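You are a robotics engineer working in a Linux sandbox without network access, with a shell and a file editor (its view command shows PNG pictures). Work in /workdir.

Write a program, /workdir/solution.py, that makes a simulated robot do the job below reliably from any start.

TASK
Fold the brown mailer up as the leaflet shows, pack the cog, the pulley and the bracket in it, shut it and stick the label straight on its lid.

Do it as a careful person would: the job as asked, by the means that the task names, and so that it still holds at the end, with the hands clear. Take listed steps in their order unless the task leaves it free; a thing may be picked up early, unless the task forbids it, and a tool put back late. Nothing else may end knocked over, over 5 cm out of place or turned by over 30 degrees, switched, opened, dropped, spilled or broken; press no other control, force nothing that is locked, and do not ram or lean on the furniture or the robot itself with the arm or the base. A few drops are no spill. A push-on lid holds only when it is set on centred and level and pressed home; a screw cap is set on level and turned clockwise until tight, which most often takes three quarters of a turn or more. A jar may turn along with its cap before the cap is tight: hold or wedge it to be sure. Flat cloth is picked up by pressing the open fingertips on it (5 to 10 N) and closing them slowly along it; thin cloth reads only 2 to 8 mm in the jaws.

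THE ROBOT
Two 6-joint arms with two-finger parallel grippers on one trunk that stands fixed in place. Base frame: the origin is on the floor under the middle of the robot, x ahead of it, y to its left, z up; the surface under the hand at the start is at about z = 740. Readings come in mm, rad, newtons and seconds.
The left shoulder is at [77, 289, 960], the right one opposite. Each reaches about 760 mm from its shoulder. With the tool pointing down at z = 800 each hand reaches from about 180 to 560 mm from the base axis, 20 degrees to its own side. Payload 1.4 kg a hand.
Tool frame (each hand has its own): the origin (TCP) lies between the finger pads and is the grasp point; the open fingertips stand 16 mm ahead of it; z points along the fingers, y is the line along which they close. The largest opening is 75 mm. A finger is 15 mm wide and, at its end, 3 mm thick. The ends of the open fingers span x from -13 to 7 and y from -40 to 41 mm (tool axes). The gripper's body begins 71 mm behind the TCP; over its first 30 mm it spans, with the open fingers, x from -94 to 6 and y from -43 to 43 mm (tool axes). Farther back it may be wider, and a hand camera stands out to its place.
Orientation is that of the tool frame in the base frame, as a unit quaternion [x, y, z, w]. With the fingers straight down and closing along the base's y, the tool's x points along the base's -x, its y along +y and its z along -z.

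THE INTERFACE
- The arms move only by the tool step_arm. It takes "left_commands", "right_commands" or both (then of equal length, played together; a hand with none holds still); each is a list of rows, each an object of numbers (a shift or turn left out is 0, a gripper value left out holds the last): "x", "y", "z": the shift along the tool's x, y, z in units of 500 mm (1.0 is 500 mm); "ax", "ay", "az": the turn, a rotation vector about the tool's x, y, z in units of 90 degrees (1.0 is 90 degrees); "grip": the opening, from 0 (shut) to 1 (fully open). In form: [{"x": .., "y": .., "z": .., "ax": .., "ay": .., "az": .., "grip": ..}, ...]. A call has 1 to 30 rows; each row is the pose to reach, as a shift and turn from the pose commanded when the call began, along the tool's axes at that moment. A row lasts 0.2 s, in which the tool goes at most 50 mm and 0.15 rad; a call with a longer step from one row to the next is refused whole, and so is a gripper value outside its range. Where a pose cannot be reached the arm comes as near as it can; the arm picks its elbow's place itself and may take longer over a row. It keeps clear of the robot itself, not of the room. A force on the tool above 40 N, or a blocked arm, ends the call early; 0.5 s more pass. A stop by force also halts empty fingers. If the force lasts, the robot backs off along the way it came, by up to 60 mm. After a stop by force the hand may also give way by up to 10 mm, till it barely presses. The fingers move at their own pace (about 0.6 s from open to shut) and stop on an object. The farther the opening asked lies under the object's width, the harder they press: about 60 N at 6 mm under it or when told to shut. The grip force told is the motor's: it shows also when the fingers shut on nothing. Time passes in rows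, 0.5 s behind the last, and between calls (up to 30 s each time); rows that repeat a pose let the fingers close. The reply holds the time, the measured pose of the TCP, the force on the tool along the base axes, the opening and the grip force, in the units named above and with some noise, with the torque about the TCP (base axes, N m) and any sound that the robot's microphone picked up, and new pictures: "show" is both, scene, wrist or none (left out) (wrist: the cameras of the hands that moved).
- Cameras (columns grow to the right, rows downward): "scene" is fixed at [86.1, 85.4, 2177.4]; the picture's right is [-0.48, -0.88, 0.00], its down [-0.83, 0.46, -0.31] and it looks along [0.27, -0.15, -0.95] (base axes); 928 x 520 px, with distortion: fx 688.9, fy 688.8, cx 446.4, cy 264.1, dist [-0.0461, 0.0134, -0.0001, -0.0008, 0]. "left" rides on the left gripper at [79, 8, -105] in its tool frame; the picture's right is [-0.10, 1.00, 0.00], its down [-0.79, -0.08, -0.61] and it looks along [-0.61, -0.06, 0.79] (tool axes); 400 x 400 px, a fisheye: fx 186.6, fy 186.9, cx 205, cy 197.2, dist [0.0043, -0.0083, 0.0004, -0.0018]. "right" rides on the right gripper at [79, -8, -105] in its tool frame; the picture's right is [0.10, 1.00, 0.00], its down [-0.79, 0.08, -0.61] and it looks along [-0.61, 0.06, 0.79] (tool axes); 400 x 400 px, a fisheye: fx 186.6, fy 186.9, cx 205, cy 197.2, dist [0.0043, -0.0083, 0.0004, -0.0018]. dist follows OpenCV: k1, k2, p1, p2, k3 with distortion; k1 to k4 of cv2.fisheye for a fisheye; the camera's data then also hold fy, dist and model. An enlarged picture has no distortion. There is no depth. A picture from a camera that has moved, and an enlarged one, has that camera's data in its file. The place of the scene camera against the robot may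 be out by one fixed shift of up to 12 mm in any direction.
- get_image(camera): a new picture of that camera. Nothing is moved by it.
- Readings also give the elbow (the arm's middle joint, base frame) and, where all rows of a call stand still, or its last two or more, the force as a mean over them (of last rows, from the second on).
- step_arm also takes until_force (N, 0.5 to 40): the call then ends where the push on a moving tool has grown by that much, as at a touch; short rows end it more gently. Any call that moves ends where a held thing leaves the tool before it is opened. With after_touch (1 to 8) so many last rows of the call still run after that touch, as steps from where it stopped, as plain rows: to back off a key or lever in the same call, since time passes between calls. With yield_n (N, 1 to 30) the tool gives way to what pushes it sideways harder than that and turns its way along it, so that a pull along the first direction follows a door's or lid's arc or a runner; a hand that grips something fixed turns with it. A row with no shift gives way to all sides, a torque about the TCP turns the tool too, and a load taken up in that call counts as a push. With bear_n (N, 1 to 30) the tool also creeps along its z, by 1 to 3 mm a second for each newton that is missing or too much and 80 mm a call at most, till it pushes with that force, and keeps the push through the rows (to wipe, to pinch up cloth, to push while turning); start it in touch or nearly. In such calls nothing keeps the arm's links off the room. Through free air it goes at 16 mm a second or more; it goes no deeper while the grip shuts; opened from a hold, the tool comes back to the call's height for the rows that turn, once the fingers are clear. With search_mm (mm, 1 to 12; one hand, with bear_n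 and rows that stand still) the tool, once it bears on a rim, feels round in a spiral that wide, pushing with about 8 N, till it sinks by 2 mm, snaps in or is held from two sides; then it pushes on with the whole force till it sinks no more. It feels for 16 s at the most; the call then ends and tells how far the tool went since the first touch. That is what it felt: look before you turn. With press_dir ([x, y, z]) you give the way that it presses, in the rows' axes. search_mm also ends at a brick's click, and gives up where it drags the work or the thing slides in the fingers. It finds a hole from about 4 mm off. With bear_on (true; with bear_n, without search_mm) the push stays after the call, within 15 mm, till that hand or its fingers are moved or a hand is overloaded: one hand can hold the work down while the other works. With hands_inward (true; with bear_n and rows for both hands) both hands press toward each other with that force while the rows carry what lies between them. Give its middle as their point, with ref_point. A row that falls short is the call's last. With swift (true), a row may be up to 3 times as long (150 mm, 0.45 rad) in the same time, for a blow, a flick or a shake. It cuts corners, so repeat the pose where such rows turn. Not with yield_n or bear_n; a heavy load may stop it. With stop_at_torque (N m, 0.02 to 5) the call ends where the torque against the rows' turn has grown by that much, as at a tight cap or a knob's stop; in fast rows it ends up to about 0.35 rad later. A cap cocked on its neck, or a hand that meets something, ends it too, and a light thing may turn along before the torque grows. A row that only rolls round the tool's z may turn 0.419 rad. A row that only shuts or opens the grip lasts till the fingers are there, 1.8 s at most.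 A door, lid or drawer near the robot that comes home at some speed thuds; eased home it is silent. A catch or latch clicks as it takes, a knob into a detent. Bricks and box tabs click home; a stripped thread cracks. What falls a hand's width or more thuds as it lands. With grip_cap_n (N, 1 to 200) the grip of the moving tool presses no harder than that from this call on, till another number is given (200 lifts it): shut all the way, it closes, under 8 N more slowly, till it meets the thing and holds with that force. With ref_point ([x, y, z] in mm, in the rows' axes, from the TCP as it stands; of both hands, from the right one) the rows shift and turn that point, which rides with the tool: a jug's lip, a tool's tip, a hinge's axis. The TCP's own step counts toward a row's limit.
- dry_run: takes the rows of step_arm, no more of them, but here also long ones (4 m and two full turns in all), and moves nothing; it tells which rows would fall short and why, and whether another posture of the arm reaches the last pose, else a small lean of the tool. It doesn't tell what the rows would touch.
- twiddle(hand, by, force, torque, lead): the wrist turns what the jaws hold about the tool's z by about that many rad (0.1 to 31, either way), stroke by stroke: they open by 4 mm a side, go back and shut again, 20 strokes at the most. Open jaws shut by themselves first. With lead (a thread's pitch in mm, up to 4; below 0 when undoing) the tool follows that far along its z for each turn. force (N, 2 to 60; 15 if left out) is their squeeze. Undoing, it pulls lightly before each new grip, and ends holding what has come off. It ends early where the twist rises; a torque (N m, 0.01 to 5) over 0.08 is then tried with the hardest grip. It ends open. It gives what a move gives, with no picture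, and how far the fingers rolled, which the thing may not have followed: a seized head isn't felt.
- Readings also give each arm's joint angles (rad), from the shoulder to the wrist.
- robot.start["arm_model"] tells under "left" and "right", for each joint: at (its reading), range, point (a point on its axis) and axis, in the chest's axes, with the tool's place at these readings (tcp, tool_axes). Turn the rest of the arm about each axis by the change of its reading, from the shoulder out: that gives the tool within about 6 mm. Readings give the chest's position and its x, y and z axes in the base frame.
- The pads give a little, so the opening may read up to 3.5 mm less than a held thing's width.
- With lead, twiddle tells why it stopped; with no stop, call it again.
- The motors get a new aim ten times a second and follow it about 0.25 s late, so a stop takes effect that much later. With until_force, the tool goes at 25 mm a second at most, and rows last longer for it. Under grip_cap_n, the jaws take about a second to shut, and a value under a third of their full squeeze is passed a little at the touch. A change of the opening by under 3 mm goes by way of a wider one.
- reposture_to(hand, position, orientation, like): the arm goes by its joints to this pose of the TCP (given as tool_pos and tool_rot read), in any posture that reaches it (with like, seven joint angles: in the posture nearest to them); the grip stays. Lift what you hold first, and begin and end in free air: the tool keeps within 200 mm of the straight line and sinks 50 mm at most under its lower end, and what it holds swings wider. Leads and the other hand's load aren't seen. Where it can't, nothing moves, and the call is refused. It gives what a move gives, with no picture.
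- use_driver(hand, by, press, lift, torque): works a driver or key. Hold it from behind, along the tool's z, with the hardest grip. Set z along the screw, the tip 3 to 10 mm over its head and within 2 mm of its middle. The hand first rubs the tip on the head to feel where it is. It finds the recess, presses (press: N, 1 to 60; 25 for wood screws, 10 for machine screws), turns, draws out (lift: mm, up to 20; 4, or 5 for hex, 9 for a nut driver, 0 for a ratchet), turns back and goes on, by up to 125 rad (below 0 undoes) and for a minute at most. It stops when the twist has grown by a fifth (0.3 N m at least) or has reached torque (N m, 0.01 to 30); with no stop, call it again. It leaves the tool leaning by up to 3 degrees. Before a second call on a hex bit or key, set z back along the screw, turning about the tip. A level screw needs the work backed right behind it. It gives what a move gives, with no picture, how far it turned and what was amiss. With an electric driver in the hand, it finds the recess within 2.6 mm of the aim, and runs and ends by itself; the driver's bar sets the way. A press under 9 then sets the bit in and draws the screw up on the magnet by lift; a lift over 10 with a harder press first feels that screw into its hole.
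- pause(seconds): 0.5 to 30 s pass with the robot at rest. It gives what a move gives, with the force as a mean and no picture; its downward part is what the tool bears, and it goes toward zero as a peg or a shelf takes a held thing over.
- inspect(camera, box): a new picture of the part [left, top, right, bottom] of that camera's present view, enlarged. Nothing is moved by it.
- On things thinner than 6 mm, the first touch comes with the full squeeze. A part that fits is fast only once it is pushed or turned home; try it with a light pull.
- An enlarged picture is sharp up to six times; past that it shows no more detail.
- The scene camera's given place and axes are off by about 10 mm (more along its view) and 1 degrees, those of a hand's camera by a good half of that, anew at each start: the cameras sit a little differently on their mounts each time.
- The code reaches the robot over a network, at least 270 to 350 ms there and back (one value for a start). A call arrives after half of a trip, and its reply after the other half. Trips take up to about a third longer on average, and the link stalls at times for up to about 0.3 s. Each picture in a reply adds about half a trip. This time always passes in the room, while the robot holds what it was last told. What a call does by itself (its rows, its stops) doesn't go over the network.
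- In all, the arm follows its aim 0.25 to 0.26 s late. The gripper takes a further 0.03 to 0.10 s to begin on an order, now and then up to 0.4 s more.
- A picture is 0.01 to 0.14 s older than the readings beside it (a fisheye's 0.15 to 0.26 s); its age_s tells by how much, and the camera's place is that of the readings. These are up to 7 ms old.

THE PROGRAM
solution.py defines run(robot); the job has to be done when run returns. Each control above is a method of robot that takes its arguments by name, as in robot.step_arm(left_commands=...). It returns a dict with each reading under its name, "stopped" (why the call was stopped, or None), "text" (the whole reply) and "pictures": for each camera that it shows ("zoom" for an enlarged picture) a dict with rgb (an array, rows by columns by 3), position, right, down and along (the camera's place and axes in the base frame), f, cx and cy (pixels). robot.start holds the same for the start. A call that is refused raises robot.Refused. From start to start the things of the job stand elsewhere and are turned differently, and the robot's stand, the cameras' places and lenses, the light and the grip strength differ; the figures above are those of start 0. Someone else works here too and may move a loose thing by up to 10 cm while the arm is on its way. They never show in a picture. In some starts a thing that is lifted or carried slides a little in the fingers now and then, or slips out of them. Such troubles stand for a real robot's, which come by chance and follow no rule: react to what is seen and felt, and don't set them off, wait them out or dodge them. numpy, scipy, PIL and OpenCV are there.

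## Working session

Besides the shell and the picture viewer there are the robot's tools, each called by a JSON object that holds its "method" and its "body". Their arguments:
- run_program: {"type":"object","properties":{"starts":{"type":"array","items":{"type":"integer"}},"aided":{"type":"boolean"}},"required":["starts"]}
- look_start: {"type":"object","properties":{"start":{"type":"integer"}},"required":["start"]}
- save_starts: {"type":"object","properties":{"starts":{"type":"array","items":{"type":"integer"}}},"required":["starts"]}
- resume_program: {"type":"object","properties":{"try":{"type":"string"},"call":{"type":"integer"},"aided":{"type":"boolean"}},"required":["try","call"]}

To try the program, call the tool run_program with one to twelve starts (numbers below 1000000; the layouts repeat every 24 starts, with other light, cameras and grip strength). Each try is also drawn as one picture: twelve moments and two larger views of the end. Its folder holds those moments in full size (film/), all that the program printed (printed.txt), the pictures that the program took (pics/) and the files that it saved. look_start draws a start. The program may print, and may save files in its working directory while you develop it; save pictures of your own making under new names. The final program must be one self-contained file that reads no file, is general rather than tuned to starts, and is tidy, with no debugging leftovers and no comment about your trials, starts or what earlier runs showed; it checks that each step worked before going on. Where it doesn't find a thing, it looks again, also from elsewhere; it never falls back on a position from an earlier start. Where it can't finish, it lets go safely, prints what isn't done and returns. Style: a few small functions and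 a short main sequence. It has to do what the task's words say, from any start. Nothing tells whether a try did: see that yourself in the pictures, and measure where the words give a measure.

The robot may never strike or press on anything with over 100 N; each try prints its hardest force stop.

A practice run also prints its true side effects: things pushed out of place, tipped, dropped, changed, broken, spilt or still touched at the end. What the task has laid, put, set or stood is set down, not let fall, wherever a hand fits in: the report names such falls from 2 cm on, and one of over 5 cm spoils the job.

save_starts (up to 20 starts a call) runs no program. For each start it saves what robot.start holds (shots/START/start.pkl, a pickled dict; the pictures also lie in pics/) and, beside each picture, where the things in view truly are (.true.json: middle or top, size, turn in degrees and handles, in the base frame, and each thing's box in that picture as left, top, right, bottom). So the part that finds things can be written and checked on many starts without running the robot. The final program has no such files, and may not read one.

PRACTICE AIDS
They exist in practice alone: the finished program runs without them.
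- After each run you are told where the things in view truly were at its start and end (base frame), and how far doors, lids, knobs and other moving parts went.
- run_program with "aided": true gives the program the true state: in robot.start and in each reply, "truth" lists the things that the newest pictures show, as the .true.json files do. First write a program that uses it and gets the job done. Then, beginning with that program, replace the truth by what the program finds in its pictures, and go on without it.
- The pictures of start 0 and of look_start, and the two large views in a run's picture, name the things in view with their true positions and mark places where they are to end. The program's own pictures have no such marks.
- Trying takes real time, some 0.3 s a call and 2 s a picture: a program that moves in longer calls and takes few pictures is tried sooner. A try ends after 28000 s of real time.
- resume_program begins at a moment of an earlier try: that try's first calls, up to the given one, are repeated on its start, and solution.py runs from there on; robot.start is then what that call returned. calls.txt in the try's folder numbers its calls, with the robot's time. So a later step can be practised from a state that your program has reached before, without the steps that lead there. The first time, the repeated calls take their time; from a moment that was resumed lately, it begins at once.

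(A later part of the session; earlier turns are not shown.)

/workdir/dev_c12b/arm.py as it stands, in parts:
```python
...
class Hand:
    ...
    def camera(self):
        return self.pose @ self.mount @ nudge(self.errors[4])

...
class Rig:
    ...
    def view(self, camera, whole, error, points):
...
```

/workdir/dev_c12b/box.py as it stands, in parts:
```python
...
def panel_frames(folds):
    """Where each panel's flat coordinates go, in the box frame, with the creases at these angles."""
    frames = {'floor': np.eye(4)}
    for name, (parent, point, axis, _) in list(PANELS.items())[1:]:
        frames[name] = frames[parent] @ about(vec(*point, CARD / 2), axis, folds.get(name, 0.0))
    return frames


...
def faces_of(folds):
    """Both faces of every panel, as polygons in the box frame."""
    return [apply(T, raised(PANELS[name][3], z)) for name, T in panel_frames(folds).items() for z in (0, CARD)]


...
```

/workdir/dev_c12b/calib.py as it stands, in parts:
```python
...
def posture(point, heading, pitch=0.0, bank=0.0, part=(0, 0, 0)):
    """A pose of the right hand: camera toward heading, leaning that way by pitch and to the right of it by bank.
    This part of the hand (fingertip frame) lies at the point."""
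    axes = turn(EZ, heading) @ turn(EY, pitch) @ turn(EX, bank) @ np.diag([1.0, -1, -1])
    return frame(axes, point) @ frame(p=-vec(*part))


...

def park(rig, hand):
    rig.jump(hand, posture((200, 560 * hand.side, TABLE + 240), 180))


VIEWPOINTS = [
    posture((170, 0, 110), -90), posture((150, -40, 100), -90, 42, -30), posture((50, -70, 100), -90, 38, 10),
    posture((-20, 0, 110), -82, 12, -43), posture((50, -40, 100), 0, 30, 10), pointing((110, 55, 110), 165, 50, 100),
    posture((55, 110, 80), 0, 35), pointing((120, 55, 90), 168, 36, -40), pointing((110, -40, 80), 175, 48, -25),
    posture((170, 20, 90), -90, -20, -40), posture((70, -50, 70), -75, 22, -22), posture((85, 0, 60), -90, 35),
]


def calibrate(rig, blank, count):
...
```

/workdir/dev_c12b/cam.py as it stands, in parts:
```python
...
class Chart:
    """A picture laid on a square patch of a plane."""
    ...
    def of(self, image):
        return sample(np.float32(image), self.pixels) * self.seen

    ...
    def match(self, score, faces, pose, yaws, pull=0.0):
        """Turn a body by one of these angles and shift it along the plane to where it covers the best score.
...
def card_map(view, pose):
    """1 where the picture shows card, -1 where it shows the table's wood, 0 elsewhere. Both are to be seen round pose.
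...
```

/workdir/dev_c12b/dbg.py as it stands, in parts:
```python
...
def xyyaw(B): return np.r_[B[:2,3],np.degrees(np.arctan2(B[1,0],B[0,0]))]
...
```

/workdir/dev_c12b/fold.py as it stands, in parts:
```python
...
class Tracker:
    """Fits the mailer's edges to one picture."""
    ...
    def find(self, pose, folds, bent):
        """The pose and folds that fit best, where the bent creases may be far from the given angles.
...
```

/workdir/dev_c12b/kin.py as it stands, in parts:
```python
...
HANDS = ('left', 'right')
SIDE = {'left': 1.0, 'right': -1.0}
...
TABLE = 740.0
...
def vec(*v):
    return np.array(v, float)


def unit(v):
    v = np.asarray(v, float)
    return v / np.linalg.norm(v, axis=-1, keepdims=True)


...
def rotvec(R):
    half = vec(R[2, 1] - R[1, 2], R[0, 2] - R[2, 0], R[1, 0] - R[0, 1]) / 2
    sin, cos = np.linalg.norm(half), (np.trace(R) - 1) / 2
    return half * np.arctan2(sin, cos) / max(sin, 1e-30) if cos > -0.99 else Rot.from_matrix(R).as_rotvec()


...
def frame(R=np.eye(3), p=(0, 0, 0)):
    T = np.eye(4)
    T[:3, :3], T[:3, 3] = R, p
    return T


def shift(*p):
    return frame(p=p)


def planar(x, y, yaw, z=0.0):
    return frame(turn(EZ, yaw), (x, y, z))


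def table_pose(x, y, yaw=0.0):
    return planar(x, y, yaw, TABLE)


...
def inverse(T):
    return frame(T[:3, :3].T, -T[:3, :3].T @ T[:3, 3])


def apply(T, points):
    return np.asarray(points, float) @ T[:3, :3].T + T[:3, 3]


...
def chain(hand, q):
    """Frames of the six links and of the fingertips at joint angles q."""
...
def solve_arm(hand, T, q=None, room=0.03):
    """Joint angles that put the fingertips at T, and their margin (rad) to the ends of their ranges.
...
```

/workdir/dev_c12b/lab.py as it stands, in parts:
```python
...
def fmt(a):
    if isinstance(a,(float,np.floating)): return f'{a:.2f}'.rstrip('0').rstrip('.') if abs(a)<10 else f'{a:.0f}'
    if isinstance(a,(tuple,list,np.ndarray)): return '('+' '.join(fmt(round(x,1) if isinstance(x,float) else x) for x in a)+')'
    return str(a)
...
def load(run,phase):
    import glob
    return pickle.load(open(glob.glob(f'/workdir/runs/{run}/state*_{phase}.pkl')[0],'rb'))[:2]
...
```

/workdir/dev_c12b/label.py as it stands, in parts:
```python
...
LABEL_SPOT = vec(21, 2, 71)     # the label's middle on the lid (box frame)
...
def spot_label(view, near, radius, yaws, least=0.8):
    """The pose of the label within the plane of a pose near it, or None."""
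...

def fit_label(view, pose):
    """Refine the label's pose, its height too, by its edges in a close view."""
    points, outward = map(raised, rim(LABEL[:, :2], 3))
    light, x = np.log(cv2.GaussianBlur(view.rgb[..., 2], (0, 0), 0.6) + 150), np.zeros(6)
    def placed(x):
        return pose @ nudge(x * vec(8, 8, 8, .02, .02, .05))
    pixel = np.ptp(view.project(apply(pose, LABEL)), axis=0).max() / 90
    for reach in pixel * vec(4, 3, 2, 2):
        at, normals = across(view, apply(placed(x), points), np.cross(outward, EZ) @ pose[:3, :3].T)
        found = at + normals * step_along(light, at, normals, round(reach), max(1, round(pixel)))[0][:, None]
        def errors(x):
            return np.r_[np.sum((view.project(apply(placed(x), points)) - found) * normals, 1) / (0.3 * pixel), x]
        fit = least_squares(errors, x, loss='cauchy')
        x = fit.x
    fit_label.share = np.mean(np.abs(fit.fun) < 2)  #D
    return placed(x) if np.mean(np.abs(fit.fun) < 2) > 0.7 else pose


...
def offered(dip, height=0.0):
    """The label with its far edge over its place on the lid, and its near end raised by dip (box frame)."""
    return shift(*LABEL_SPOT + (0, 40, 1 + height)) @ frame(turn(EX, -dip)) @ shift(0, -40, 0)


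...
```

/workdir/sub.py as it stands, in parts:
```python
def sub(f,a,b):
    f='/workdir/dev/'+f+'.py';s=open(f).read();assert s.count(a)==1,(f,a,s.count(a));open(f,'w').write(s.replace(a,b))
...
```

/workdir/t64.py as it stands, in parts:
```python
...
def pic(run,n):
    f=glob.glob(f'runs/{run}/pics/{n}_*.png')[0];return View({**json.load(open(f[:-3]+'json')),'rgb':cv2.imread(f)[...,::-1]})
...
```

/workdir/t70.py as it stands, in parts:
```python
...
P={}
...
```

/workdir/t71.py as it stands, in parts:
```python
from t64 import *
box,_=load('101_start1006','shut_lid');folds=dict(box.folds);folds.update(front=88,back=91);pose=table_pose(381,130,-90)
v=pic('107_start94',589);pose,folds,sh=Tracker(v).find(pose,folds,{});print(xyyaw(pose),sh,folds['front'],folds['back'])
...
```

```bash
cd /workdir; cat dev/fold.py dev/table.py; cat dev/kin.py
```

```text
from calib import *

# ---------------------------------------------------------------- handling the mailer
def arc(centre, radius, degrees, start, toward=EZ):
    return vec(*centre) + radius * (np.cos(np.radians(degrees)) * start + np.sin(np.radians(degrees)) * toward)


def sweep(first, last, step=10.0):
    return np.linspace(first, last, int(abs(last - first) / step) + 2)


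def folded(panels, points, folds):
    frames = np.array(list(panel_frames(folds).values()))[panels]
    return np.einsum('nij,nj->ni', frames[:, :3, :3], points) + frames[:, :3, 3]


def visible_edges(eye, folds):
    """Points on the cut edges and sharp creases that an eye (box frame) sees: their panels, and their places and
    directions on the flat blank."""
    names, edges = list(PANELS) + ['nothing'], []
    for i, (name, (points, outward)) in enumerate(RIMS.items()):
        creases = {PANELS[name][0]: name, **{child: child for child in folds if PANELS[child][0] == name}}
        sharp = [abs(folds.get(creases.get(names[j]), 90)) > 45 for j in panel_at(points + outward)]
        edges += [(np.full(sum(sharp), i), points[sharp] + z * EZ, np.cross(EZ, outward[sharp])) for z in (0, CARD)]
    panels, points, along = map(np.concatenate, zip(*edges))
    places, seen = folded(panels, points, folds), np.ones(len(points), bool)
    for i, T in enumerate(panel_frames(folds).values()):
        start = apply(inverse(T), places)
        rays = unit(apply(inverse(T), eye) - start)
        for z in (0, CARD):
            way = (z - start[:, 2:]) / rays[:, 2:]
            seen &= (way[:, 0] < 2) | (panel_at(start + way * rays) != i)
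    return panels[seen], points[seen], along[seen]


def climb(strengths, slopes, x, tries):
    """The change of x (in standard deviations) that shifts most edge points, at these slopes, onto strong places."""
    random, rows, middle = np.random.default_rng(0), np.arange(len(slopes)), strengths.shape[1] // 2
    steps = np.vstack([0 * x, random.normal(size=(tries - 1, len(x))) - x])
    ways = np.vstack([np.eye(len(x)), np.linalg.svd(slopes, full_matrices=False)[2]])
    for span, blur in ((2.5, 5), (1.5, 3), (0.4, 1.5)):
        near = np.max([np.roll(strengths, d, 1) * np.exp(-0.5 * (d / blur) ** 2) for d in range(-12, 13)], 0)
        for way in ways:
            options = steps[:, None] + span * np.linspace(-1, 1, 15)[:, None] * np.abs(np.linspace(-1, 1, 15))[:, None] * way
            cells = np.clip(2 * options @ slopes.T + middle + 0.5, 0, 2 * middle).astype(int)
            scores = near[rows, cells].sum(-1) - 1.2 * np.sum((x + options) ** 2, -1)
            steps = options[np.arange(tries), scores.argmax(1)]
    return steps[scores.max(1).argmax()]


class Tracker:
    """Fits the mailer's edges to one picture."""

    def __init__(self, view):
        self.view, self.light = view, np.log(cv2.GaussianBlur(view.rgb, (0, 0), 0.7) + 25)
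        warmth = view.chroma().sum(-1)
        grey = cv2.morphologyEx(np.uint8(warmth < 0.45 * np.percentile(warmth, 70)), cv2.MORPH_OPEN, np.ones((4, 4)))
        self.arms = np.float32(cv2.dilate(grey, np.ones((9, 9))))

    def profiles(self, pose, folds, reach):
        """The edge points that should show, the picture's direction across each, how like an edge the picture is at
        each half pixel that way, and which points no arm hides."""
        panels, points, along = visible_edges(apply(inverse(pose), self.view.pose[:3, 3]), folds)
        places, ahead = (apply(pose, folded(panels, p, folds)) for p in (points, points + along))
        at, normals = across(self.view, places, ahead - places)
        lines = at[:, None] + normals[:, None] * np.arange(-reach, reach + 0.1, 0.5)[:, None]
        light = sum(sample(self.light, lines + d * normals[:, None, ::-1] * (1, -1)) for d in range(-3, 4)) / 7
        change = np.linalg.norm(np.gradient(light, axis=1), axis=2)
        change -= cv2.morphologyEx(change, cv2.MORPH_OPEN, np.ones((1, 13)))
        clear = (sample(self.arms, lines) < 0.5) & self.view.holds(lines)
        return panels, points, normals, clear * change ** 2 / (change ** 2 + 0.025 ** 2), clear[:, 2 * reach]

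    def evidence(self, pose, folds):
        """How many edge points show where they should, and how many are missing."""
        *_, strengths, clear = self.profiles(pose, folds, 7)
        shown = strengths[:, 10:19].max(1) > 0.4
        return vec(np.sum(clear & shown), np.sum(clear & ~shown))

    def fit(self, pose, folds, bent):
        def state(x):
            angles = {name: folds[name] + d * (10 if name in bent else 4) for name, d in zip(folds, x[3:])}
            return pose @ planar(*x[:3] * (6, 6, 3)), angles
        def pixels(x):
            at, angles = state(x)
            return self.view.project(apply(at, folded(panels, points, angles)))
        x = np.zeros(3 + len(folds))
        for tries in (12, 4, 1):
            panels, points, normals, strengths, _ = self.profiles(*state(x), 50)
            moves = np.array([pixels(x + 0.1 * d) for d in np.eye(len(x))]) - pixels(x)
            x = x + climb(strengths, np.sum(moves * normals, -1).T / 0.1, x, tries)
        return state(x)

    def find(self, pose, folds, bent):
        """The pose and folds that fit best, where the bent creases may be far from the given angles.
        Also gives the share of edge points that then show."""
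        expected = folds
        pose, folds = self.fit(pose, folds, bent)
        for name in bent:
            def rating(angle):
                return self.evidence(pose, {**folds, name: angle}) @ (1, -1) - abs(angle - expected[name]) / 6
            angles = folds[name] + np.arange(-90, 41, 5 if 'ear' in name else 3)
            angle = max(angles[angles > (-40 if 'ear' in name else -5)], key=rating, default=0.0)
            if abs(angle - folds[name]) > 8:
                pose, folds = self.fit(pose, {**folds, name: angle}, bent)
        shown, missing = self.evidence(pose, folds)
        return pose, folds, shown / (shown + missing + 15)


ABOVE = None        # the scene camera, where a hand may be named for its camera


class Mailer:
    """The mailer as it was last seen: its pose and the angles of its creases. Moves the hands in its frame."""

    def __init__(self, rig):
        self.rig, self.table, self.pose, self.folds = rig, None, None, dict.fromkeys(list(PANELS)[1:], 0.0)

    def path(self, hand, steps):
        """Steps given for the right hand in the box frame, as this hand has to take them."""
        axes = self.pose[:3, :3] * (-hand.side, 1, 1)
        maps = (lambda pose: self.pose @ for_hand(hand, pose), float, lambda push: axes @ push,
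                lambda part: vec(1, -hand.side, 1) * part)
        steps = [step if isinstance(step, Step) else Step(step) for step in steps]
        return [Step(*(None if value is None else to_hand(value) for to_hand, value in zip(maps, step))) for step in steps]

    def move(self, hand, *steps, **options):
        return self.rig.move(hand, *self.path(hand, steps), **options)

    def move_both(self, paths, **options):
        return self.rig.move_both({hand: self.path(hand, steps) for hand, steps in paths.items()}, **options)

    def press(self, hand, pose, grip, force, height=25):
        self.move(hand, Step(frame(p=height * EZ) @ pose, grip))
        self.move(hand, pose, Step(push=-force * EZ), speed=60)

    def release(self, hand, height=40):
        self.rig.move(hand, Step(push=FREE), frame(p=height * EZ) @ hand.goal, speed=100)

    def look(self, hand=ABOVE, **expected):
        """Find the mailer and the angles of its creases again, from above or with a hand's camera.
        The creases named have been bent to about the given angles."""
        def track(camera, pose):
            near = surroundings(pose, self.folds, 40)
            view = self.rig.hand_view(camera, near) if camera else self.rig.scene_view(near)
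            return Tracker(view).find(pose, self.folds, bent)
        bent = {name.replace('_', ' '): angle for name, angle in expected.items()}
        self.folds.update(bent)
        fits = [track(hand, self.pose)]
        if fits[0][2] < 0.68:
            fits.append(track(ABOVE, self.search()))
        for other in self.rig.hands:
            pose, _, share = max(fits, key=lambda fit: fit[2])
            if share <= 0.55 and other is not hand and other.faces(pose):
                fits.append(track(other, pose))
                note('extra look', share, fits[-1][2])  #D
        pose, folds, share = max(fits, key=lambda fit: fit[2])
        self.seen = share  #D
        require(share > (0.42 if is_near(pose, self.pose) else 0.55), 'the mailer is not to be seen as it should be')
        self.pose, self.folds = pose, folds

    def search(self):
        """Where the mailer's shape best covers the card that shows from above, well round its last place."""
        view = self.rig.scene_view(surroundings(self.pose, self.folds, 130))
        chart = Chart(view, self.pose, 480, 3)
        return chart.match(chart.of(card_map(view, self.pose)), faces_of(self.folds), self.pose, range(-48, 49, 3), 2e-4)[0]

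    def has_stayed(self):
        """Look again, and tell whether the mailer is still where it was thought to be."""
        before = self.pose
        self.look()
        return is_near(self.pose, before)

    def is_bent(self, name, angle, least, *cameras):
        """Whether a crease that was bent to this angle shows at least so much to one of these cameras."""
        for camera in cameras:
            self.look(camera, **{name: angle})
            if self.folds[name] > least:
                return True
        return False
from parts import *

# ---------------------------------------------------------------- the place to work
BLANK_MIDDLE, BLANK_RADIUS = vec(0, 45, 0), 252
# What the hands and the mailer sweep at the height of the things on the table (box frame).
FLAT_ROOM = both_halves([(250, -200), (296, -25), (296, 100), (240, 150), (150, 200), (77, 282)])
UPRIGHT_ROOM = both_halves([(265, -200), (310, -125), (318, 45), (330, 75), (326, 125), (245, 150), (150, 200)])
FEEDER = both_halves([(30, -40), (60, -16), (60, 102)])     # with the label that juts out from it, in the label's frame
LOW_ROOM = both_halves([(262, -50), (285, 50), (285, 130), (180, 270)])


def distances(mask):
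    """From each cell to the edge of a mask, below 0 inside it."""
    outside, inside = (cv2.distanceTransform(np.uint8(cells), cv2.DIST_L2, 5) for cells in (mask == 0, mask > 0))
    return outside - inside


class Table:
    """The table as the scene camera shows it, and the places chosen on it for the flat blank and for the box."""

    def __init__(self, view, blank, places, label):
        self.chart = chart = Chart(view, table_pose(500, 0), 640, 4)
        card, light = chart.of(card_map(view, blank)), chart.of(view.rgb[..., 0])
        x, y = chart.points[..., 0], chart.points[..., 1]
        wood = (card < 0) & (light > 0.68 * np.median(light[card < 0]))
        wood = cv2.morphologyEx(np.uint8(wood), cv2.MORPH_OPEN, np.ones((3, 3)))
        self.front = x[0, wood.sum(0) > 0.35 * wood.sum(0).max()].min()
        self.left = y[wood.sum(1) > 0.3 * wood.sum(1).max(), 0].max()
        loose = chart.cover(faces_of({}), blank) + sum(chart.cover([raised(circle(34), 8)], pose) for pose in places)
        busy = (card == 0) & chart.seen & (x > self.front + 30) & (y < self.left - 12) & (distances(loose) > 2)
        busy = cv2.morphologyEx(np.uint8(busy), cv2.MORPH_OPEN, np.ones((4, 4)))
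        busy = cv2.morphologyEx(busy, cv2.MORPH_CLOSE, np.ones((9, 9)))
        self.room = chart.cell * distances(busy + chart.cover([raised(FEEDER, TABLE - label[2, 3])], label))
        self.flat = self.station(375, 100, rim(FLAT_ROOM, 10)[0])
        self.upright = self.station(405, 75, rim(UPRIGHT_ROOM, 10)[0])
        way = apply(self.flat, BLANK_MIDDLE) - apply(blank, BLANK_MIDDLE)
        swept = sum(chart.cover(faces_of({}), shift(*t * way) @ blank) for t in np.linspace(0, 1, 9))
        swept += chart.cover([raised(circle(BLANK_RADIUS + 12, BLANK_MIDDLE[:2])), raised(LOW_ROOM)], self.flat)
        self.aside = chart.cell * distances(swept + chart.cover([raised(LOW_ROOM)], self.upright))

    def at(self, values, points):
        return sample(values, self.chart.cells(points).reshape(1, -1, 2)).min()

    def station(self, best_x, inset, outline):
        """The place nearest to best_x that is at least inset from the table's edge and has room for the outline."""
        def cost(pose):
            lack = max(0, 14 - self.at(self.room, apply(pose, raised(outline)))) + max(0, self.front + inset - pose[0, 3])
            return abs(pose[0, 3] - best_x) + 0.3 * abs(pose[1, 3] - 25) + 4 * lack
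        return min((table_pose(x, y, -90) for x in range(best_x - 15, 445, 5) for y in range(0, 126, 5)), key=cost)

    def is_aside(self, pose, margin):
        p = pose[:3, 3]
        return min(self.at(self.aside, p), self.at(self.room, p) - 15, p[0] - self.front, self.left - p[1]) > margin


def slide(box, target, force=9.0):
    """Press both hands on the flat blank, either side of its middle, and slide it toward a pose."""
    rig, start, end = box.rig, box.pose @ shift(*BLANK_MIDDLE), target @ shift(*BLANK_MIDDLE)
    def spot(hand):
        spots = [hand.side * radius * blend(start, end, 0.5)[1, :3] for radius in (110, 100, 120, 130, 90, 80)]
        return next((p for p in spots if panel_at(circle(14, (BLANK_MIDDLE + p)[:2])).min() >= 0), spots[-1])
    def step(hand, t, height=2.0, press=force):
        at, ahead = (apply(blend(start, end, u), spot(hand) + height * EZ) for u in (t, t + 0.01))
        axes = aim((0.25, -0.3 * hand.side, -1), (-1, hand.side, 0))
        return Step(frame(axes, at), 0.0, press * (0.55 * unit(ahead - at) - EZ))
    for hand in rig.hands:
        if hand.goal[2, 3] > TABLE + 150:
            rig.jump(hand, step(hand, 0, 120).pose)
    rig.move_both({hand: [step(hand, 0, 30, 0)] for hand in rig.hands})
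    rig.move_both({hand: [step(hand, 0, press=0), Step(push=-force * EZ)] for hand in rig.hands}, speed=50)
    rig.move_both({hand: [step(hand, t) for t in np.linspace(0, 1, 7)] for hand in rig.hands}, speed=60)
    rig.move_both({hand: [Step(push=-force * EZ), Step(push=FREE), step(hand, 1, 30, 0)] for hand in rig.hands}, speed=80)
    box.pose = target


def bring_blank(box, station):
    """Slide the flat blank to its station and turn it there till its lid points away from the robot."""
    middle = apply(station, BLANK_MIDDLE)
    for _ in range(14):
        box.look()
        off, yaw = np.linalg.norm(apply(box.pose, BLANK_MIDDLE) - middle), wrap(yaw_of(box.pose) - yaw_of(station))
        if off < 8 and abs(yaw) < 4:
            return
        slide(box, about(middle, EZ, yaw if off > 22 else yaw - np.clip(yaw, -62, 62)) @ station)
    raise Failed('the blank does not slide to its place')
import cv2
import numpy as np
from scipy.spatial.transform import Rotation as Rot

# ---------------------------------------------------------------- geometry
HANDS = ('left', 'right')
SIDE = {'left': 1.0, 'right': -1.0}
EX, EY, EZ = np.eye(3)
TABLE = 740.0
TIP = np.array([0.0, 0.0, 16.0])            # middle of the shut fingertips, tool frame


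NOTES = [print]  #D
def note(*a): NOTES[0](*a)  #D
def vec(*v):
    return np.array(v, float)


def unit(v):
    v = np.asarray(v, float)
    return v / np.linalg.norm(v, axis=-1, keepdims=True)


def rotation(rotvec):
    return cv2.Rodrigues(np.asarray(rotvec, float))[0]


def rotvec(R):
    half = vec(R[2, 1] - R[1, 2], R[0, 2] - R[2, 0], R[1, 0] - R[0, 1]) / 2
    sin, cos = np.linalg.norm(half), (np.trace(R) - 1) / 2
    return half * np.arctan2(sin, cos) / max(sin, 1e-30) if cos > -0.99 else Rot.from_matrix(R).as_rotvec()


def turn(axis, degrees):
    return rotation(np.asarray(axis, float) * np.radians(degrees))


def frame(R=np.eye(3), p=(0, 0, 0)):
    T = np.eye(4)
    T[:3, :3], T[:3, 3] = R, p
    return T


def shift(*p):
    return frame(p=p)


def planar(x, y, yaw, z=0.0):
    return frame(turn(EZ, yaw), (x, y, z))


def table_pose(x, y, yaw=0.0):
    return planar(x, y, yaw, TABLE)


def yaw_of(T):
    return np.degrees(np.arctan2(T[1, 0], T[0, 0]))


def inverse(T):
    return frame(T[:3, :3].T, -T[:3, :3].T @ T[:3, 3])


def apply(T, points):
    return np.asarray(points, float) @ T[:3, :3].T + T[:3, 3]


def about(point, axis, degrees):
    R = turn(axis, degrees)
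    return frame(R, point - R @ point)


def nudge(six):
    return frame(rotation(six[3:6]), six[:3])


def blend(A, B, t):
    R = A[:3, :3] @ rotation(t * rotvec(A[:3, :3].T @ B[:3, :3]))
    return frame(R, A[:3, 3] + t * (B[:3, 3] - A[:3, 3]))


def aim(z, x):
    """Tool axes with the fingers along z and the camera side as near to x as can be."""
    z = unit(z)
    x = unit(np.asarray(x, float) - z * np.dot(x, z))
    return np.column_stack([x, np.cross(z, x), z])


def distance(A, B):
    return np.linalg.norm(A[:3, 3] - B[:3, 3])


def is_near(A, B):
    return distance(A, B) < 12 and abs(yaw_of(inverse(A) @ B)) < 7


def wrap(degrees, period=360.0):
    return (degrees + period / 2) % period - period / 2


# ---------------------------------------------------------------- arm kinematics
Q_REST = vec(0, 0, np.pi / 2, np.pi / 2, np.pi / 2, 0)
Q_LOW = vec(-2.583, -1.536, 0.42, -1.536, 0.035, -2.059)
Q_HIGH = vec(3.019, 2.059, 3.054, 1.536, 3.107, 2.059)


def chain(hand, q):
    """Frames of the six links and of the fingertips at joint angles q."""
    s = SIDE[hand]
    y = 300 * s
    joints = (((60, y, 919), -s * EZ), ((80, y, 960), EY), ((80, y, 1224), EY),
              ((325, y, 1284), EY), ((325, y, 1210), s * EX), ((325, y, 1175), s * EZ))
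    T, points, axes = np.eye(4), [], []
    for (p, axis), angle in zip(joints, np.degrees(q - Q_REST)):
        points.append(apply(T, p))
        axes.append(T[:3, :3] @ axis)
        T = T @ about(vec(*p), axis, angle)
    tips = T @ frame(np.diag([-1.0, 1, -1]), (281, y, 1043.7 - TIP[2]))
    return np.array(points), np.array(axes), tips


def jacobian(points, axes, p):
    return np.vstack([np.cross(axes, p - points).T, axes.T])


def solve_arm(hand, T, q=None, room=0.03):
    """Joint angles that put the fingertips at T, and their margin (rad) to the ends of their ranges.
    Where a joint would run out of room the hand leans instead, and the lean is taken off the margin."""
    if q is None:
        d = T[:3, 3] - 170 * T[:3, 2] - 44 * T[:3, 0] - vec(60, 300 * SIDE[hand], 0)
        q = vec(-SIDE[hand] * np.arctan2(d[1], d[0]), 0.6, 1.6, 0.8, np.pi / 2, 0)
        q[5] = -SIDE[hand] * rotvec(chain(hand, q)[2][:3, :3].T @ aim(chain(hand, q)[2][:3, 2], T[:3, 0]))[2]
    scale, low, high = vec(30, 30, 30, 1, 1, 1), Q_LOW + room, Q_HIGH - room
    for _ in range(40):
        q = np.clip(q, low, high)
        points, axes, now = chain(hand, q)
        error = np.r_[T[:3, 3] - now[:3, 3], rotvec(T[:3, :3] @ now[:3, :3].T)] / scale
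        J = jacobian(points, axes, now[:3, 3]) / scale[:, None]
        for _ in range(3):
            step = np.linalg.solve(J.T @ J + (1e-3 + 0.3 * np.linalg.norm(error)) * np.eye(6), J.T @ error)
            at_end = np.where(step < 0, q <= low, q >= high) * np.abs(step)
            if not at_end.any():
                break
            J[:, at_end.argmax()] = 0
        if np.abs(step).max() < 1e-4:
            break
        q = q + step / max(1.0, np.abs(step).max() / 0.4)
    return q, min((q - Q_LOW).min(), (Q_HIGH - q).min()) - np.linalg.norm(error)
```

```bash
cd /workdir; cp -r dev dev_c13a; python - <<'E'
from sub import *
sub('calib',"""def park(rig, hand):
    rig.jump(hand, posture((200, 560 * hand.side, TABLE + 240), 180))
""","""def park(rig, hand):
    \"\"\"Swing the arm out to its side, and farther back if it would hide much of the table from the scene camera.\"\"\"
    eye = rig.scene.pose[:3, 3]
    rays = unit([vec(x, y, TABLE) - eye for x in range(220, 681, 40) for y in range(-480, 521, 40)])
    def pose(swing):
        return posture(vec(1, hand.side, 1) * apply(planar(60, 300, swing), (295, 0, TABLE + 240)), 180)
    def cost(swing):
        joints = np.vstack([chain(hand.name, solve_arm(hand.name, pose(swing))[0])[0], pose(swing)[:3, 3]])
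        arm = np.linspace(joints[:-1], joints[1:], 8).reshape(-1, 3)
        return np.mean(np.linalg.norm(np.cross(rays[:, None], arm - eye), axis=-1).min(1) < 55) + swing / 1000
    rig.jump(hand, pose(min((62, 85, 105), key=cost)))
""")
E
cat sub.py | head -20; cat t70.py; cat > t73.py <<'E'
from t64 import *
from t70 import P
import time
class R:
    def jump(s,h,T): s.T=T
class H:
    def __init__(s,n): s.name=n;s.side=SIDE[n]
r=R();r.scene=R();out={}
t=time.time()
for n in P:
    r.scene.pose=frame(p=P[n][0]);a=[]
    for h in HANDS:
        park(r,H(h));a.append(int(r.T[0,3]))
    out.setdefault(tuple(a),[]).append(n)
print(out,(time.time()-t)/len(P)/2)
E
python t73.py | tail -1
```

```text
def sub(f,a,b):
    f='/workdir/dev/'+f+'.py';s=open(f).read();assert s.count(a)==1,(f,a,s.count(a));open(f,'w').write(s.replace(a,b))
def between(f,a,b,new):
    f='/workdir/dev/'+f+'.py';s=open(f).read();i=s.index(a);j=s.index(b,i+1) if b else len(s);open(f,'w').write(s[:i]+new+s[j:])
import glob,json,re,numpy as np
P={}
for f in glob.glob('runs/*/pics/000_scene.json')+glob.glob('shots/*/pics/000_scene.json'):
    n=int(re.findall(r'(\d+)/pics',f)[0]);j=json.load(open(f));P[n]=(j['position'],j['f'],j['along'])
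if __name__=='__main__':
  print(len(P))
  for n in sorted(P,key=lambda n:-P[n][2][2])[:9]: print(n,np.round(P[n][0]),round(P[n][1]),np.round(P[n][2],2),[r[5:8] for r in glob.glob(f'runs/*_start{n}')])
{(198, 198): [31, 30, 65, 74, 3, 82, 34, 996, 1003, 83, 23, 62, 77, 80, 79, 73, 90, 33, 26, 67, 61, 60, 999, 86, 14, 28, 92, 93, 48, 36, 64, 46, 0, 66, 94, 51, 76, 1005, 45, 78, 91, 997, 29, 25, 58, 68, 1001, 1000, 72, 88, 44, 32, 63, 24, 52, 1007, 10, 59, 89, 81, 71, 37, 35, 95, 85, 16, 1006, 69, 84, 1002, 998, 1004, 75, 2019, 2014, 8, 5, 2006, 2009, 17, 2005, 9, 2010, 2018, 2, 2000, 11, 13, 6, 2001, 19, 2004, 2012, 2003, 2017, 2008, 2013, 7, 2011, 2015, 22, 20, 18, 2007, 2002, 2016, 12, 4, 1], (85, 198): [53, 15], (198, -16): [87], (198, 85): [21]} 0.005433183855715051
```

```bash
cd /workdir; ls runs/107_start94; ls runs/107_start94/pics | tail -30 | tr '\n' ' '; tail -50 runs/107_start94/calls.txt | cut -c1-100 | grep -n inspect; cat dev/dbg.py
```

```text
calls.txt
film
film.png
pics
printed.txt
solution.py
511_zoom.json 511_zoom.png 517_zoom.json 517_zoom.png 521_zoom.json 521_zoom.png 524_zoom.json 524_zoom.png 539_zoom.json 539_zoom.png 541_zoom.json 541_zoom.png 547_zoom.json 547_zoom.png 548_scene.json 548_scene.png 549_zoom.json 549_zoom.png 554_zoom.json 554_zoom.png 559_zoom.json 559_zoom.png 560_zoom.json 560_zoom.png 571_zoom.json 571_zoom.png 589_zoom.json 589_zoom.png 590_zoom.json 590_zoom.png 2:487 959.7 s inspect
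7:492 967.3 s inspect
9:494 968.8 s inspect
14:499 975.6 s inspect
19:504 990.0 s inspect
20:505 990.6 s inspect
31:516 1011.0 s inspect
48:533 1058.3 s inspect
49:534 1059.2 s inspect
from cam import *
import json,pickle,os,sys
np.set_printoptions(precision=2,suppress=True,linewidth=200)
NAMES={'front wall':'front','back wall':'back','lid':'lid','tuck flap':'tuck'}
for s in HANDS: NAMES.update({f'{s} front ear':f'{s} front ear',f'{s} back ear':f'{s} back ear',f'{s} outer wall':f'{s} outer',f'{s} wall top':f'{s} top',f'{s} inner wall':f'{s} inner',f'{s} lid wing':f'{s} wing'})
PIV={'front':(0,-51.5),'back':(0,51.5),'lid':(0,119.5),'tuck':(0,219.3)}
for sg,s in ((-1,'left'),(1,'right')): PIV.update({f'{s} front ear':(sg*89.9,-86.3),f'{s} back ear':(sg*89.9,86.3),f'{s} outer':(sg*93.2,0),f'{s} top':(sg*161.3,0),f'{s} inner':(sg*168.1,0),f'{s} wing':(sg*82.1,167.7)})
def true_folds(truth):
    return {NAMES[t['name'][13:]]:t['now'] for t in truth if 'now' in t and t['name'].startswith('brown')}
def true_box(truth,flat=True):
    m=[t for t in truth if t['name']=='brown mailer'][0]
    A=[(0,0)];B=[m['centre'][:2]]
    for t in truth:
        if 'pivot' in t and t['name'].startswith('brown'):
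            n=NAMES[t['name'][13:]]
            if flat or PANELS[n][0]=='floor': A.append(PIV[n]);B.append(t['pivot'][:2])
    A=np.pad(np.array(A,float),((0,0),(0,1)));B=np.array(B)
    f=lambda x:frame(turn(EZ,x[2]),(x[0],x[1],TABLE))
    r=least_squares(lambda x:np.r_[(apply(f(x),A)[:,:2]-B).ravel(),x[2]-m['yaw']],[*m['centre'][:2],m['yaw']])
    return f(r.x)
def xyyaw(B): return np.r_[B[:2,3],np.degrees(np.arctan2(B[1,0],B[0,0]))]
def draw_box(view,box,folds={},s=2,im=None,col=(0,255,255)):
    if im is None: im=cv2.resize(view.rgb[...,::-1].astype(np.uint8),None,fx=s,fy=s,interpolation=cv2.INTER_CUBIC)
    F=panel_frames(folds)
    for n,p in PANELS.items():
        o=p[3]; pts=np.vstack([a+np.linspace(0,1,8)[:,None]*(b-a) for a,b in zip(o,np.roll(o,-1,0))])
        px=view.project(apply(box@F[n],np.c_[pts,np.full(len(pts),CARD/2)]))
        cv2.polylines(im,[np.int32(((px+.5)*s-.5)*16)],True,col,1,cv2.LINE_AA,4)
    return im

class Spy:
    """wraps the robot: counts calls, logs"""
    def __init__(s,robot,n0=0):
        s._r=robot; s.start=robot.start; s.Refused=robot.Refused; s.n=n0; s.last=robot.start; s.truth=robot.start.get('truth',[])
        s.folds={};s.told={}
        s.f=open('log.txt','a'); s.full=open('full.txt','a')
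    def __getattr__(s,name):
        def call(**kw):
            r=getattr(s._r,name)(**kw); s.n+=1; s.last=r
            if 'truth' in r: s.truth=r['truth'];s.folds.update(true_folds(s.truth))
            s.full.write(f'#{s.n} {name} '+str({k:(len(v) if 'commands' in k else v) for k,v in kw.items()})+'\n'+r['text']+'\n'+s.state()+'\n'); s.full.flush()
            if r.get('stopped'):
                s.log('STOP',r['stopped'].split(';')[0][11:].replace(' (the readings are from after the stop)',''));s.stops=s.__dict__.get('stops',0)+('left the tool' not in r['stopped'])
                assert s.stops<5,'too many stops'
            for l in r['text'].split('\n'):
                if 'sound' in l or 'heard' in l or 'click' in l or 'leant' in l or 'out of reach' in l: s.log(l.replace('out of reach, approached as far as the arm can','OOR'))
            return r
        return call
    def state(s):
        m=[t for t in s.truth if t['name']=='brown mailer']
        ab=lambda k:''.join(w[0] for w in k.split()).upper() if ' ' in k else k
        return (f"box{[int(x) for x in m[0]['centre']]} {m[0]['yaw']:.0f} t{m[0]['tilt']:.0f} " if m else '')+' '.join(f'{ab(k)}={v:.0f}' for k,v in sorted(true_folds(s.truth).items()) if abs(v)>.5)
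    def changes(s):
        m=[t for t in s.truth if t['name']=='brown mailer']
        ab=lambda k:''.join(w[0] for w in k.split()).upper() if ' ' in k else k
        now={ab(k):v for k,v in s.folds.items()}
        if m: now.update(X=m[0]['centre'][0],Y=m[0]['centre'][1],Z=m[0]['centre'][2]-741,yaw=m[0]['yaw'],tilt=m[0]['tilt'])
        ch={k:v for k,v in now.items() if abs(v-s.told.get(k,0))>1.2};s.told.update(ch)
        return ' '.join(f'{k}={v:.0f}' for k,v in sorted(ch.items()))
    def log(s,*a):
        print(f'#{s.n}',*a,file=s.f,flush=True)
```

```bash
cd /workdir; python - <<'E'
from sub import *
sub('label','''def fit_label(view, pose):
    """Refine the label's pose, its height too, by its edges in a close view."""''','''def fit_label(view, pose, spread):
    """Refine the label's pose by its edges, where its shifts and turns are known to about this spread. None if they fail."""''')
sub('label',"x * vec(8, 8, 8, .02, .02, .05))","x * spread)")
sub('label',"> 0.7 else pose\n","> 0.7 else None\n")
E
cat > t74.py <<'E'
from t64 import *
box,_=load('101_start1006','shut_lid')
ims=[]
for r in sorted(glob.glob('runs/107_*')):
    r=r[5:]
    fs=sorted((int(f.split('/')[-1].split('_')[0]),f) for f in glob.glob(f'runs/{r}/pics/*.json'))
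    if len(fs)<60: continue
    i=max(i for i,(n,f) in enumerate(fs) if 'scene' in f);ns=[n for n,f in fs[i:] if json.load(open(f))['position'][2]>1200]
    folds=dict(box.folds);folds.update(front=88,back=91)
    v=pic(r,ns[5]);c=v.pose[:3,3]+v.pose[:3,2]*(TABLE+35-v.pose[2,3])/v.pose[2,2]
    ch=Chart(v,table_pose(400,60,-90),300,3);pose=ch.match(ch.of(card_map(v,table_pose(400,60,-90))),faces_of(folds),table_pose(400,60,-90),range(-20,21,3))[0]
    pose,folds,sh=Tracker(v).find(pose,folds,{})
    lid=pose@panel_frames(folds)['lid'];top=apply(inverse(pose)@lid,(0,169.4,0))
    pl=pose@shift(*LABEL_SPOT)
    v=pic(r,ns[6]);l=spot_label(v,pl,90,range(-30,31,4),.6);l2=fit_label(v,l,vec(8,8,1,.02,.02,.05));s1=fit_label.share
    ch=Chart(v,pose@shift(0,0,71),110,1);a=np.uint8(ch.of(v.rgb[...,0])[::-1])[35:185]
    v=pic(r,ns[2]);e=pose@offered(34,20);h=spot_label(v,e,90,range(-30,31,4),.5);m=spot_label.mean;h2=fit_label(v,h,vec(8,8,1,.12,.02,.05))
    ch=Chart(v,e,75,1);b=np.uint8(ch.of(v.rgb[...,0])[::-1])[:150]
    ims.append(np.hstack([a,b]))
    print(r[9:],np.round(v.pose[:3,3]),'box',fmt(xyyaw(pose)),fmt(sh),'top',fmt(top),'| lid',fmt(xyyaw(inverse(pl)@l)),None if l2 is None else fmt(xyyaw(inverse(pl)@l2)),fmt(s1),'| hand',fmt(xyyaw(inverse(e)@h)),fmt(m),None if h2 is None else (fmt(xyyaw(inverse(e)@h2)),fmt(np.degrees(rotvec((inverse(e)@h2)[:3,:3])))),fmt(fit_label.share))
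ims.append(ims[0]*0)
cv2.imwrite('v/m.png',np.vstack([np.hstack(ims[i:i+3]) for i in range(0,12,3)]))
E
python t74.py
```

```text
84 [ 198.   19. 2181.] box (445 14 -89) 0.74 top (0 -6.6 64) | lid (0.8 -5.6 -0) (1 -6.9 0.2) 0.98 | hand (-3.2 -13 0.5) 0.92 ('(-3.3 -14 -0.2)', '(0.9 -0.6 -0.2)') 0.94
85 [ 199. -337. 1803.] box (395 34 -89) 0.88 top (-0 -1.6 66) | lid (0.8 -4 -0.5) (-5.3 0.1 -0.3) 0.98 | hand (2.4 1.6 -0) 0.8 ('(-2.3 8.6 -0.2)', '(0.2 -0.9 -0.2)') 0.8
86 [ 114.    5. 1703.] box (394 11 -90) 0.84 top (-0 -1.5 68) | lid (-0.8 0.8 0.5) (-0.7 4.1 0.2) 0.98 | hand (-2.4 -4.8 0) 0.87 ('(-1.4 3.5 -0.7)', '(0.3 -0.5 -0.7)') 0.92
88 [ 251.  111. 1788.] box (398 92 -90) 0.88 top (0 -1.1 68) | lid (0 3.2 0) (1.2 6.5 -0.2) 0.99 | hand (-1.6 0 -0.5) 0.8 ('(-0.4 13 -0.1)', '(-1.5 -0.5 -0.1)') 0.94
89 [ 325.  109. 1742.] box (390 72 -88) 0.84 top (-0 3.7 71) | lid (0 3.2 -0.5) (0.7 3.5 -0.4) 0.99 | hand (3.2 7.2 0) 0.87 ('(3.9 7 -0.4)', '(-1.7 -0.5 -0.4)') 0.94
90 [ 255.  -31. 1805.] box (404 21 -89) 0.68 top (-0 -0.5 78) | lid (-0.8 0.8 -0.5) (-0.3 -0.4 -0.4) 0.99 | hand (0.8 -5.6 0.5) 0.91 ('(1.2 -9 0.5)', '(-0.4 0.2 0.5)') 0.94
91 [ 282.  -67. 1839.] box (400 81 -91) 0.84 top (0 0.1 72) | lid (0.8 -2.4 0.5) (0.4 -2.1 0.2) 1 | hand (1.6 0.8 -0.5) 0.9 ('(2 0.3 -0.3)', '(-0.1 0.2 -0.3)') 0.95
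92 [ 174. -254. 1869.] box (404 21 -89) 0.86 top (-0 0.3 70) | lid (-1.6 -2.4 0.5) (-1 -2.5 -0.3) 0.99 | hand (4 -0.8 -1) 0.85 ('(6.1 -7.5 -1.4)', '(-0.5 -0.7 -1.4)') 0.84
93 [ 278.  127. 1804.] box (398 25 -89) 0.81 top (-0 0 68) | lid (-0.8 0 -0.5) (-0.7 -0.6 0) 1 | hand (0 4.8 -0.5) 0.93 ('(0.1 3.8 -0.8)', '(-0.2 -1.2 -0.8)') 0.96
94 [ 218.  -40. 1801.] box (361 120 -92) 0.86 top (-0 -2.1 71) | lid (4.8 -10 3.5) (-0 -5 5.2) 0.99 | hand (-1.6 6.4 3.5) 0.79 ('(-6.2 26 0.4)', '(-1.2 -0.4 0.4)') 0.93
95 [ 229.   58. 1824.] box (389 38 -90) 0.9 top (-0 0.9 67) | lid (-0.8 1.6 0) (-0.6 2.4 -0.2) 0.99 | hand (0.8 0.8 0) 0.91 ('(0.7 1.3 0.1)', '(-0.4 -0.6 0.1)') 0.93
```

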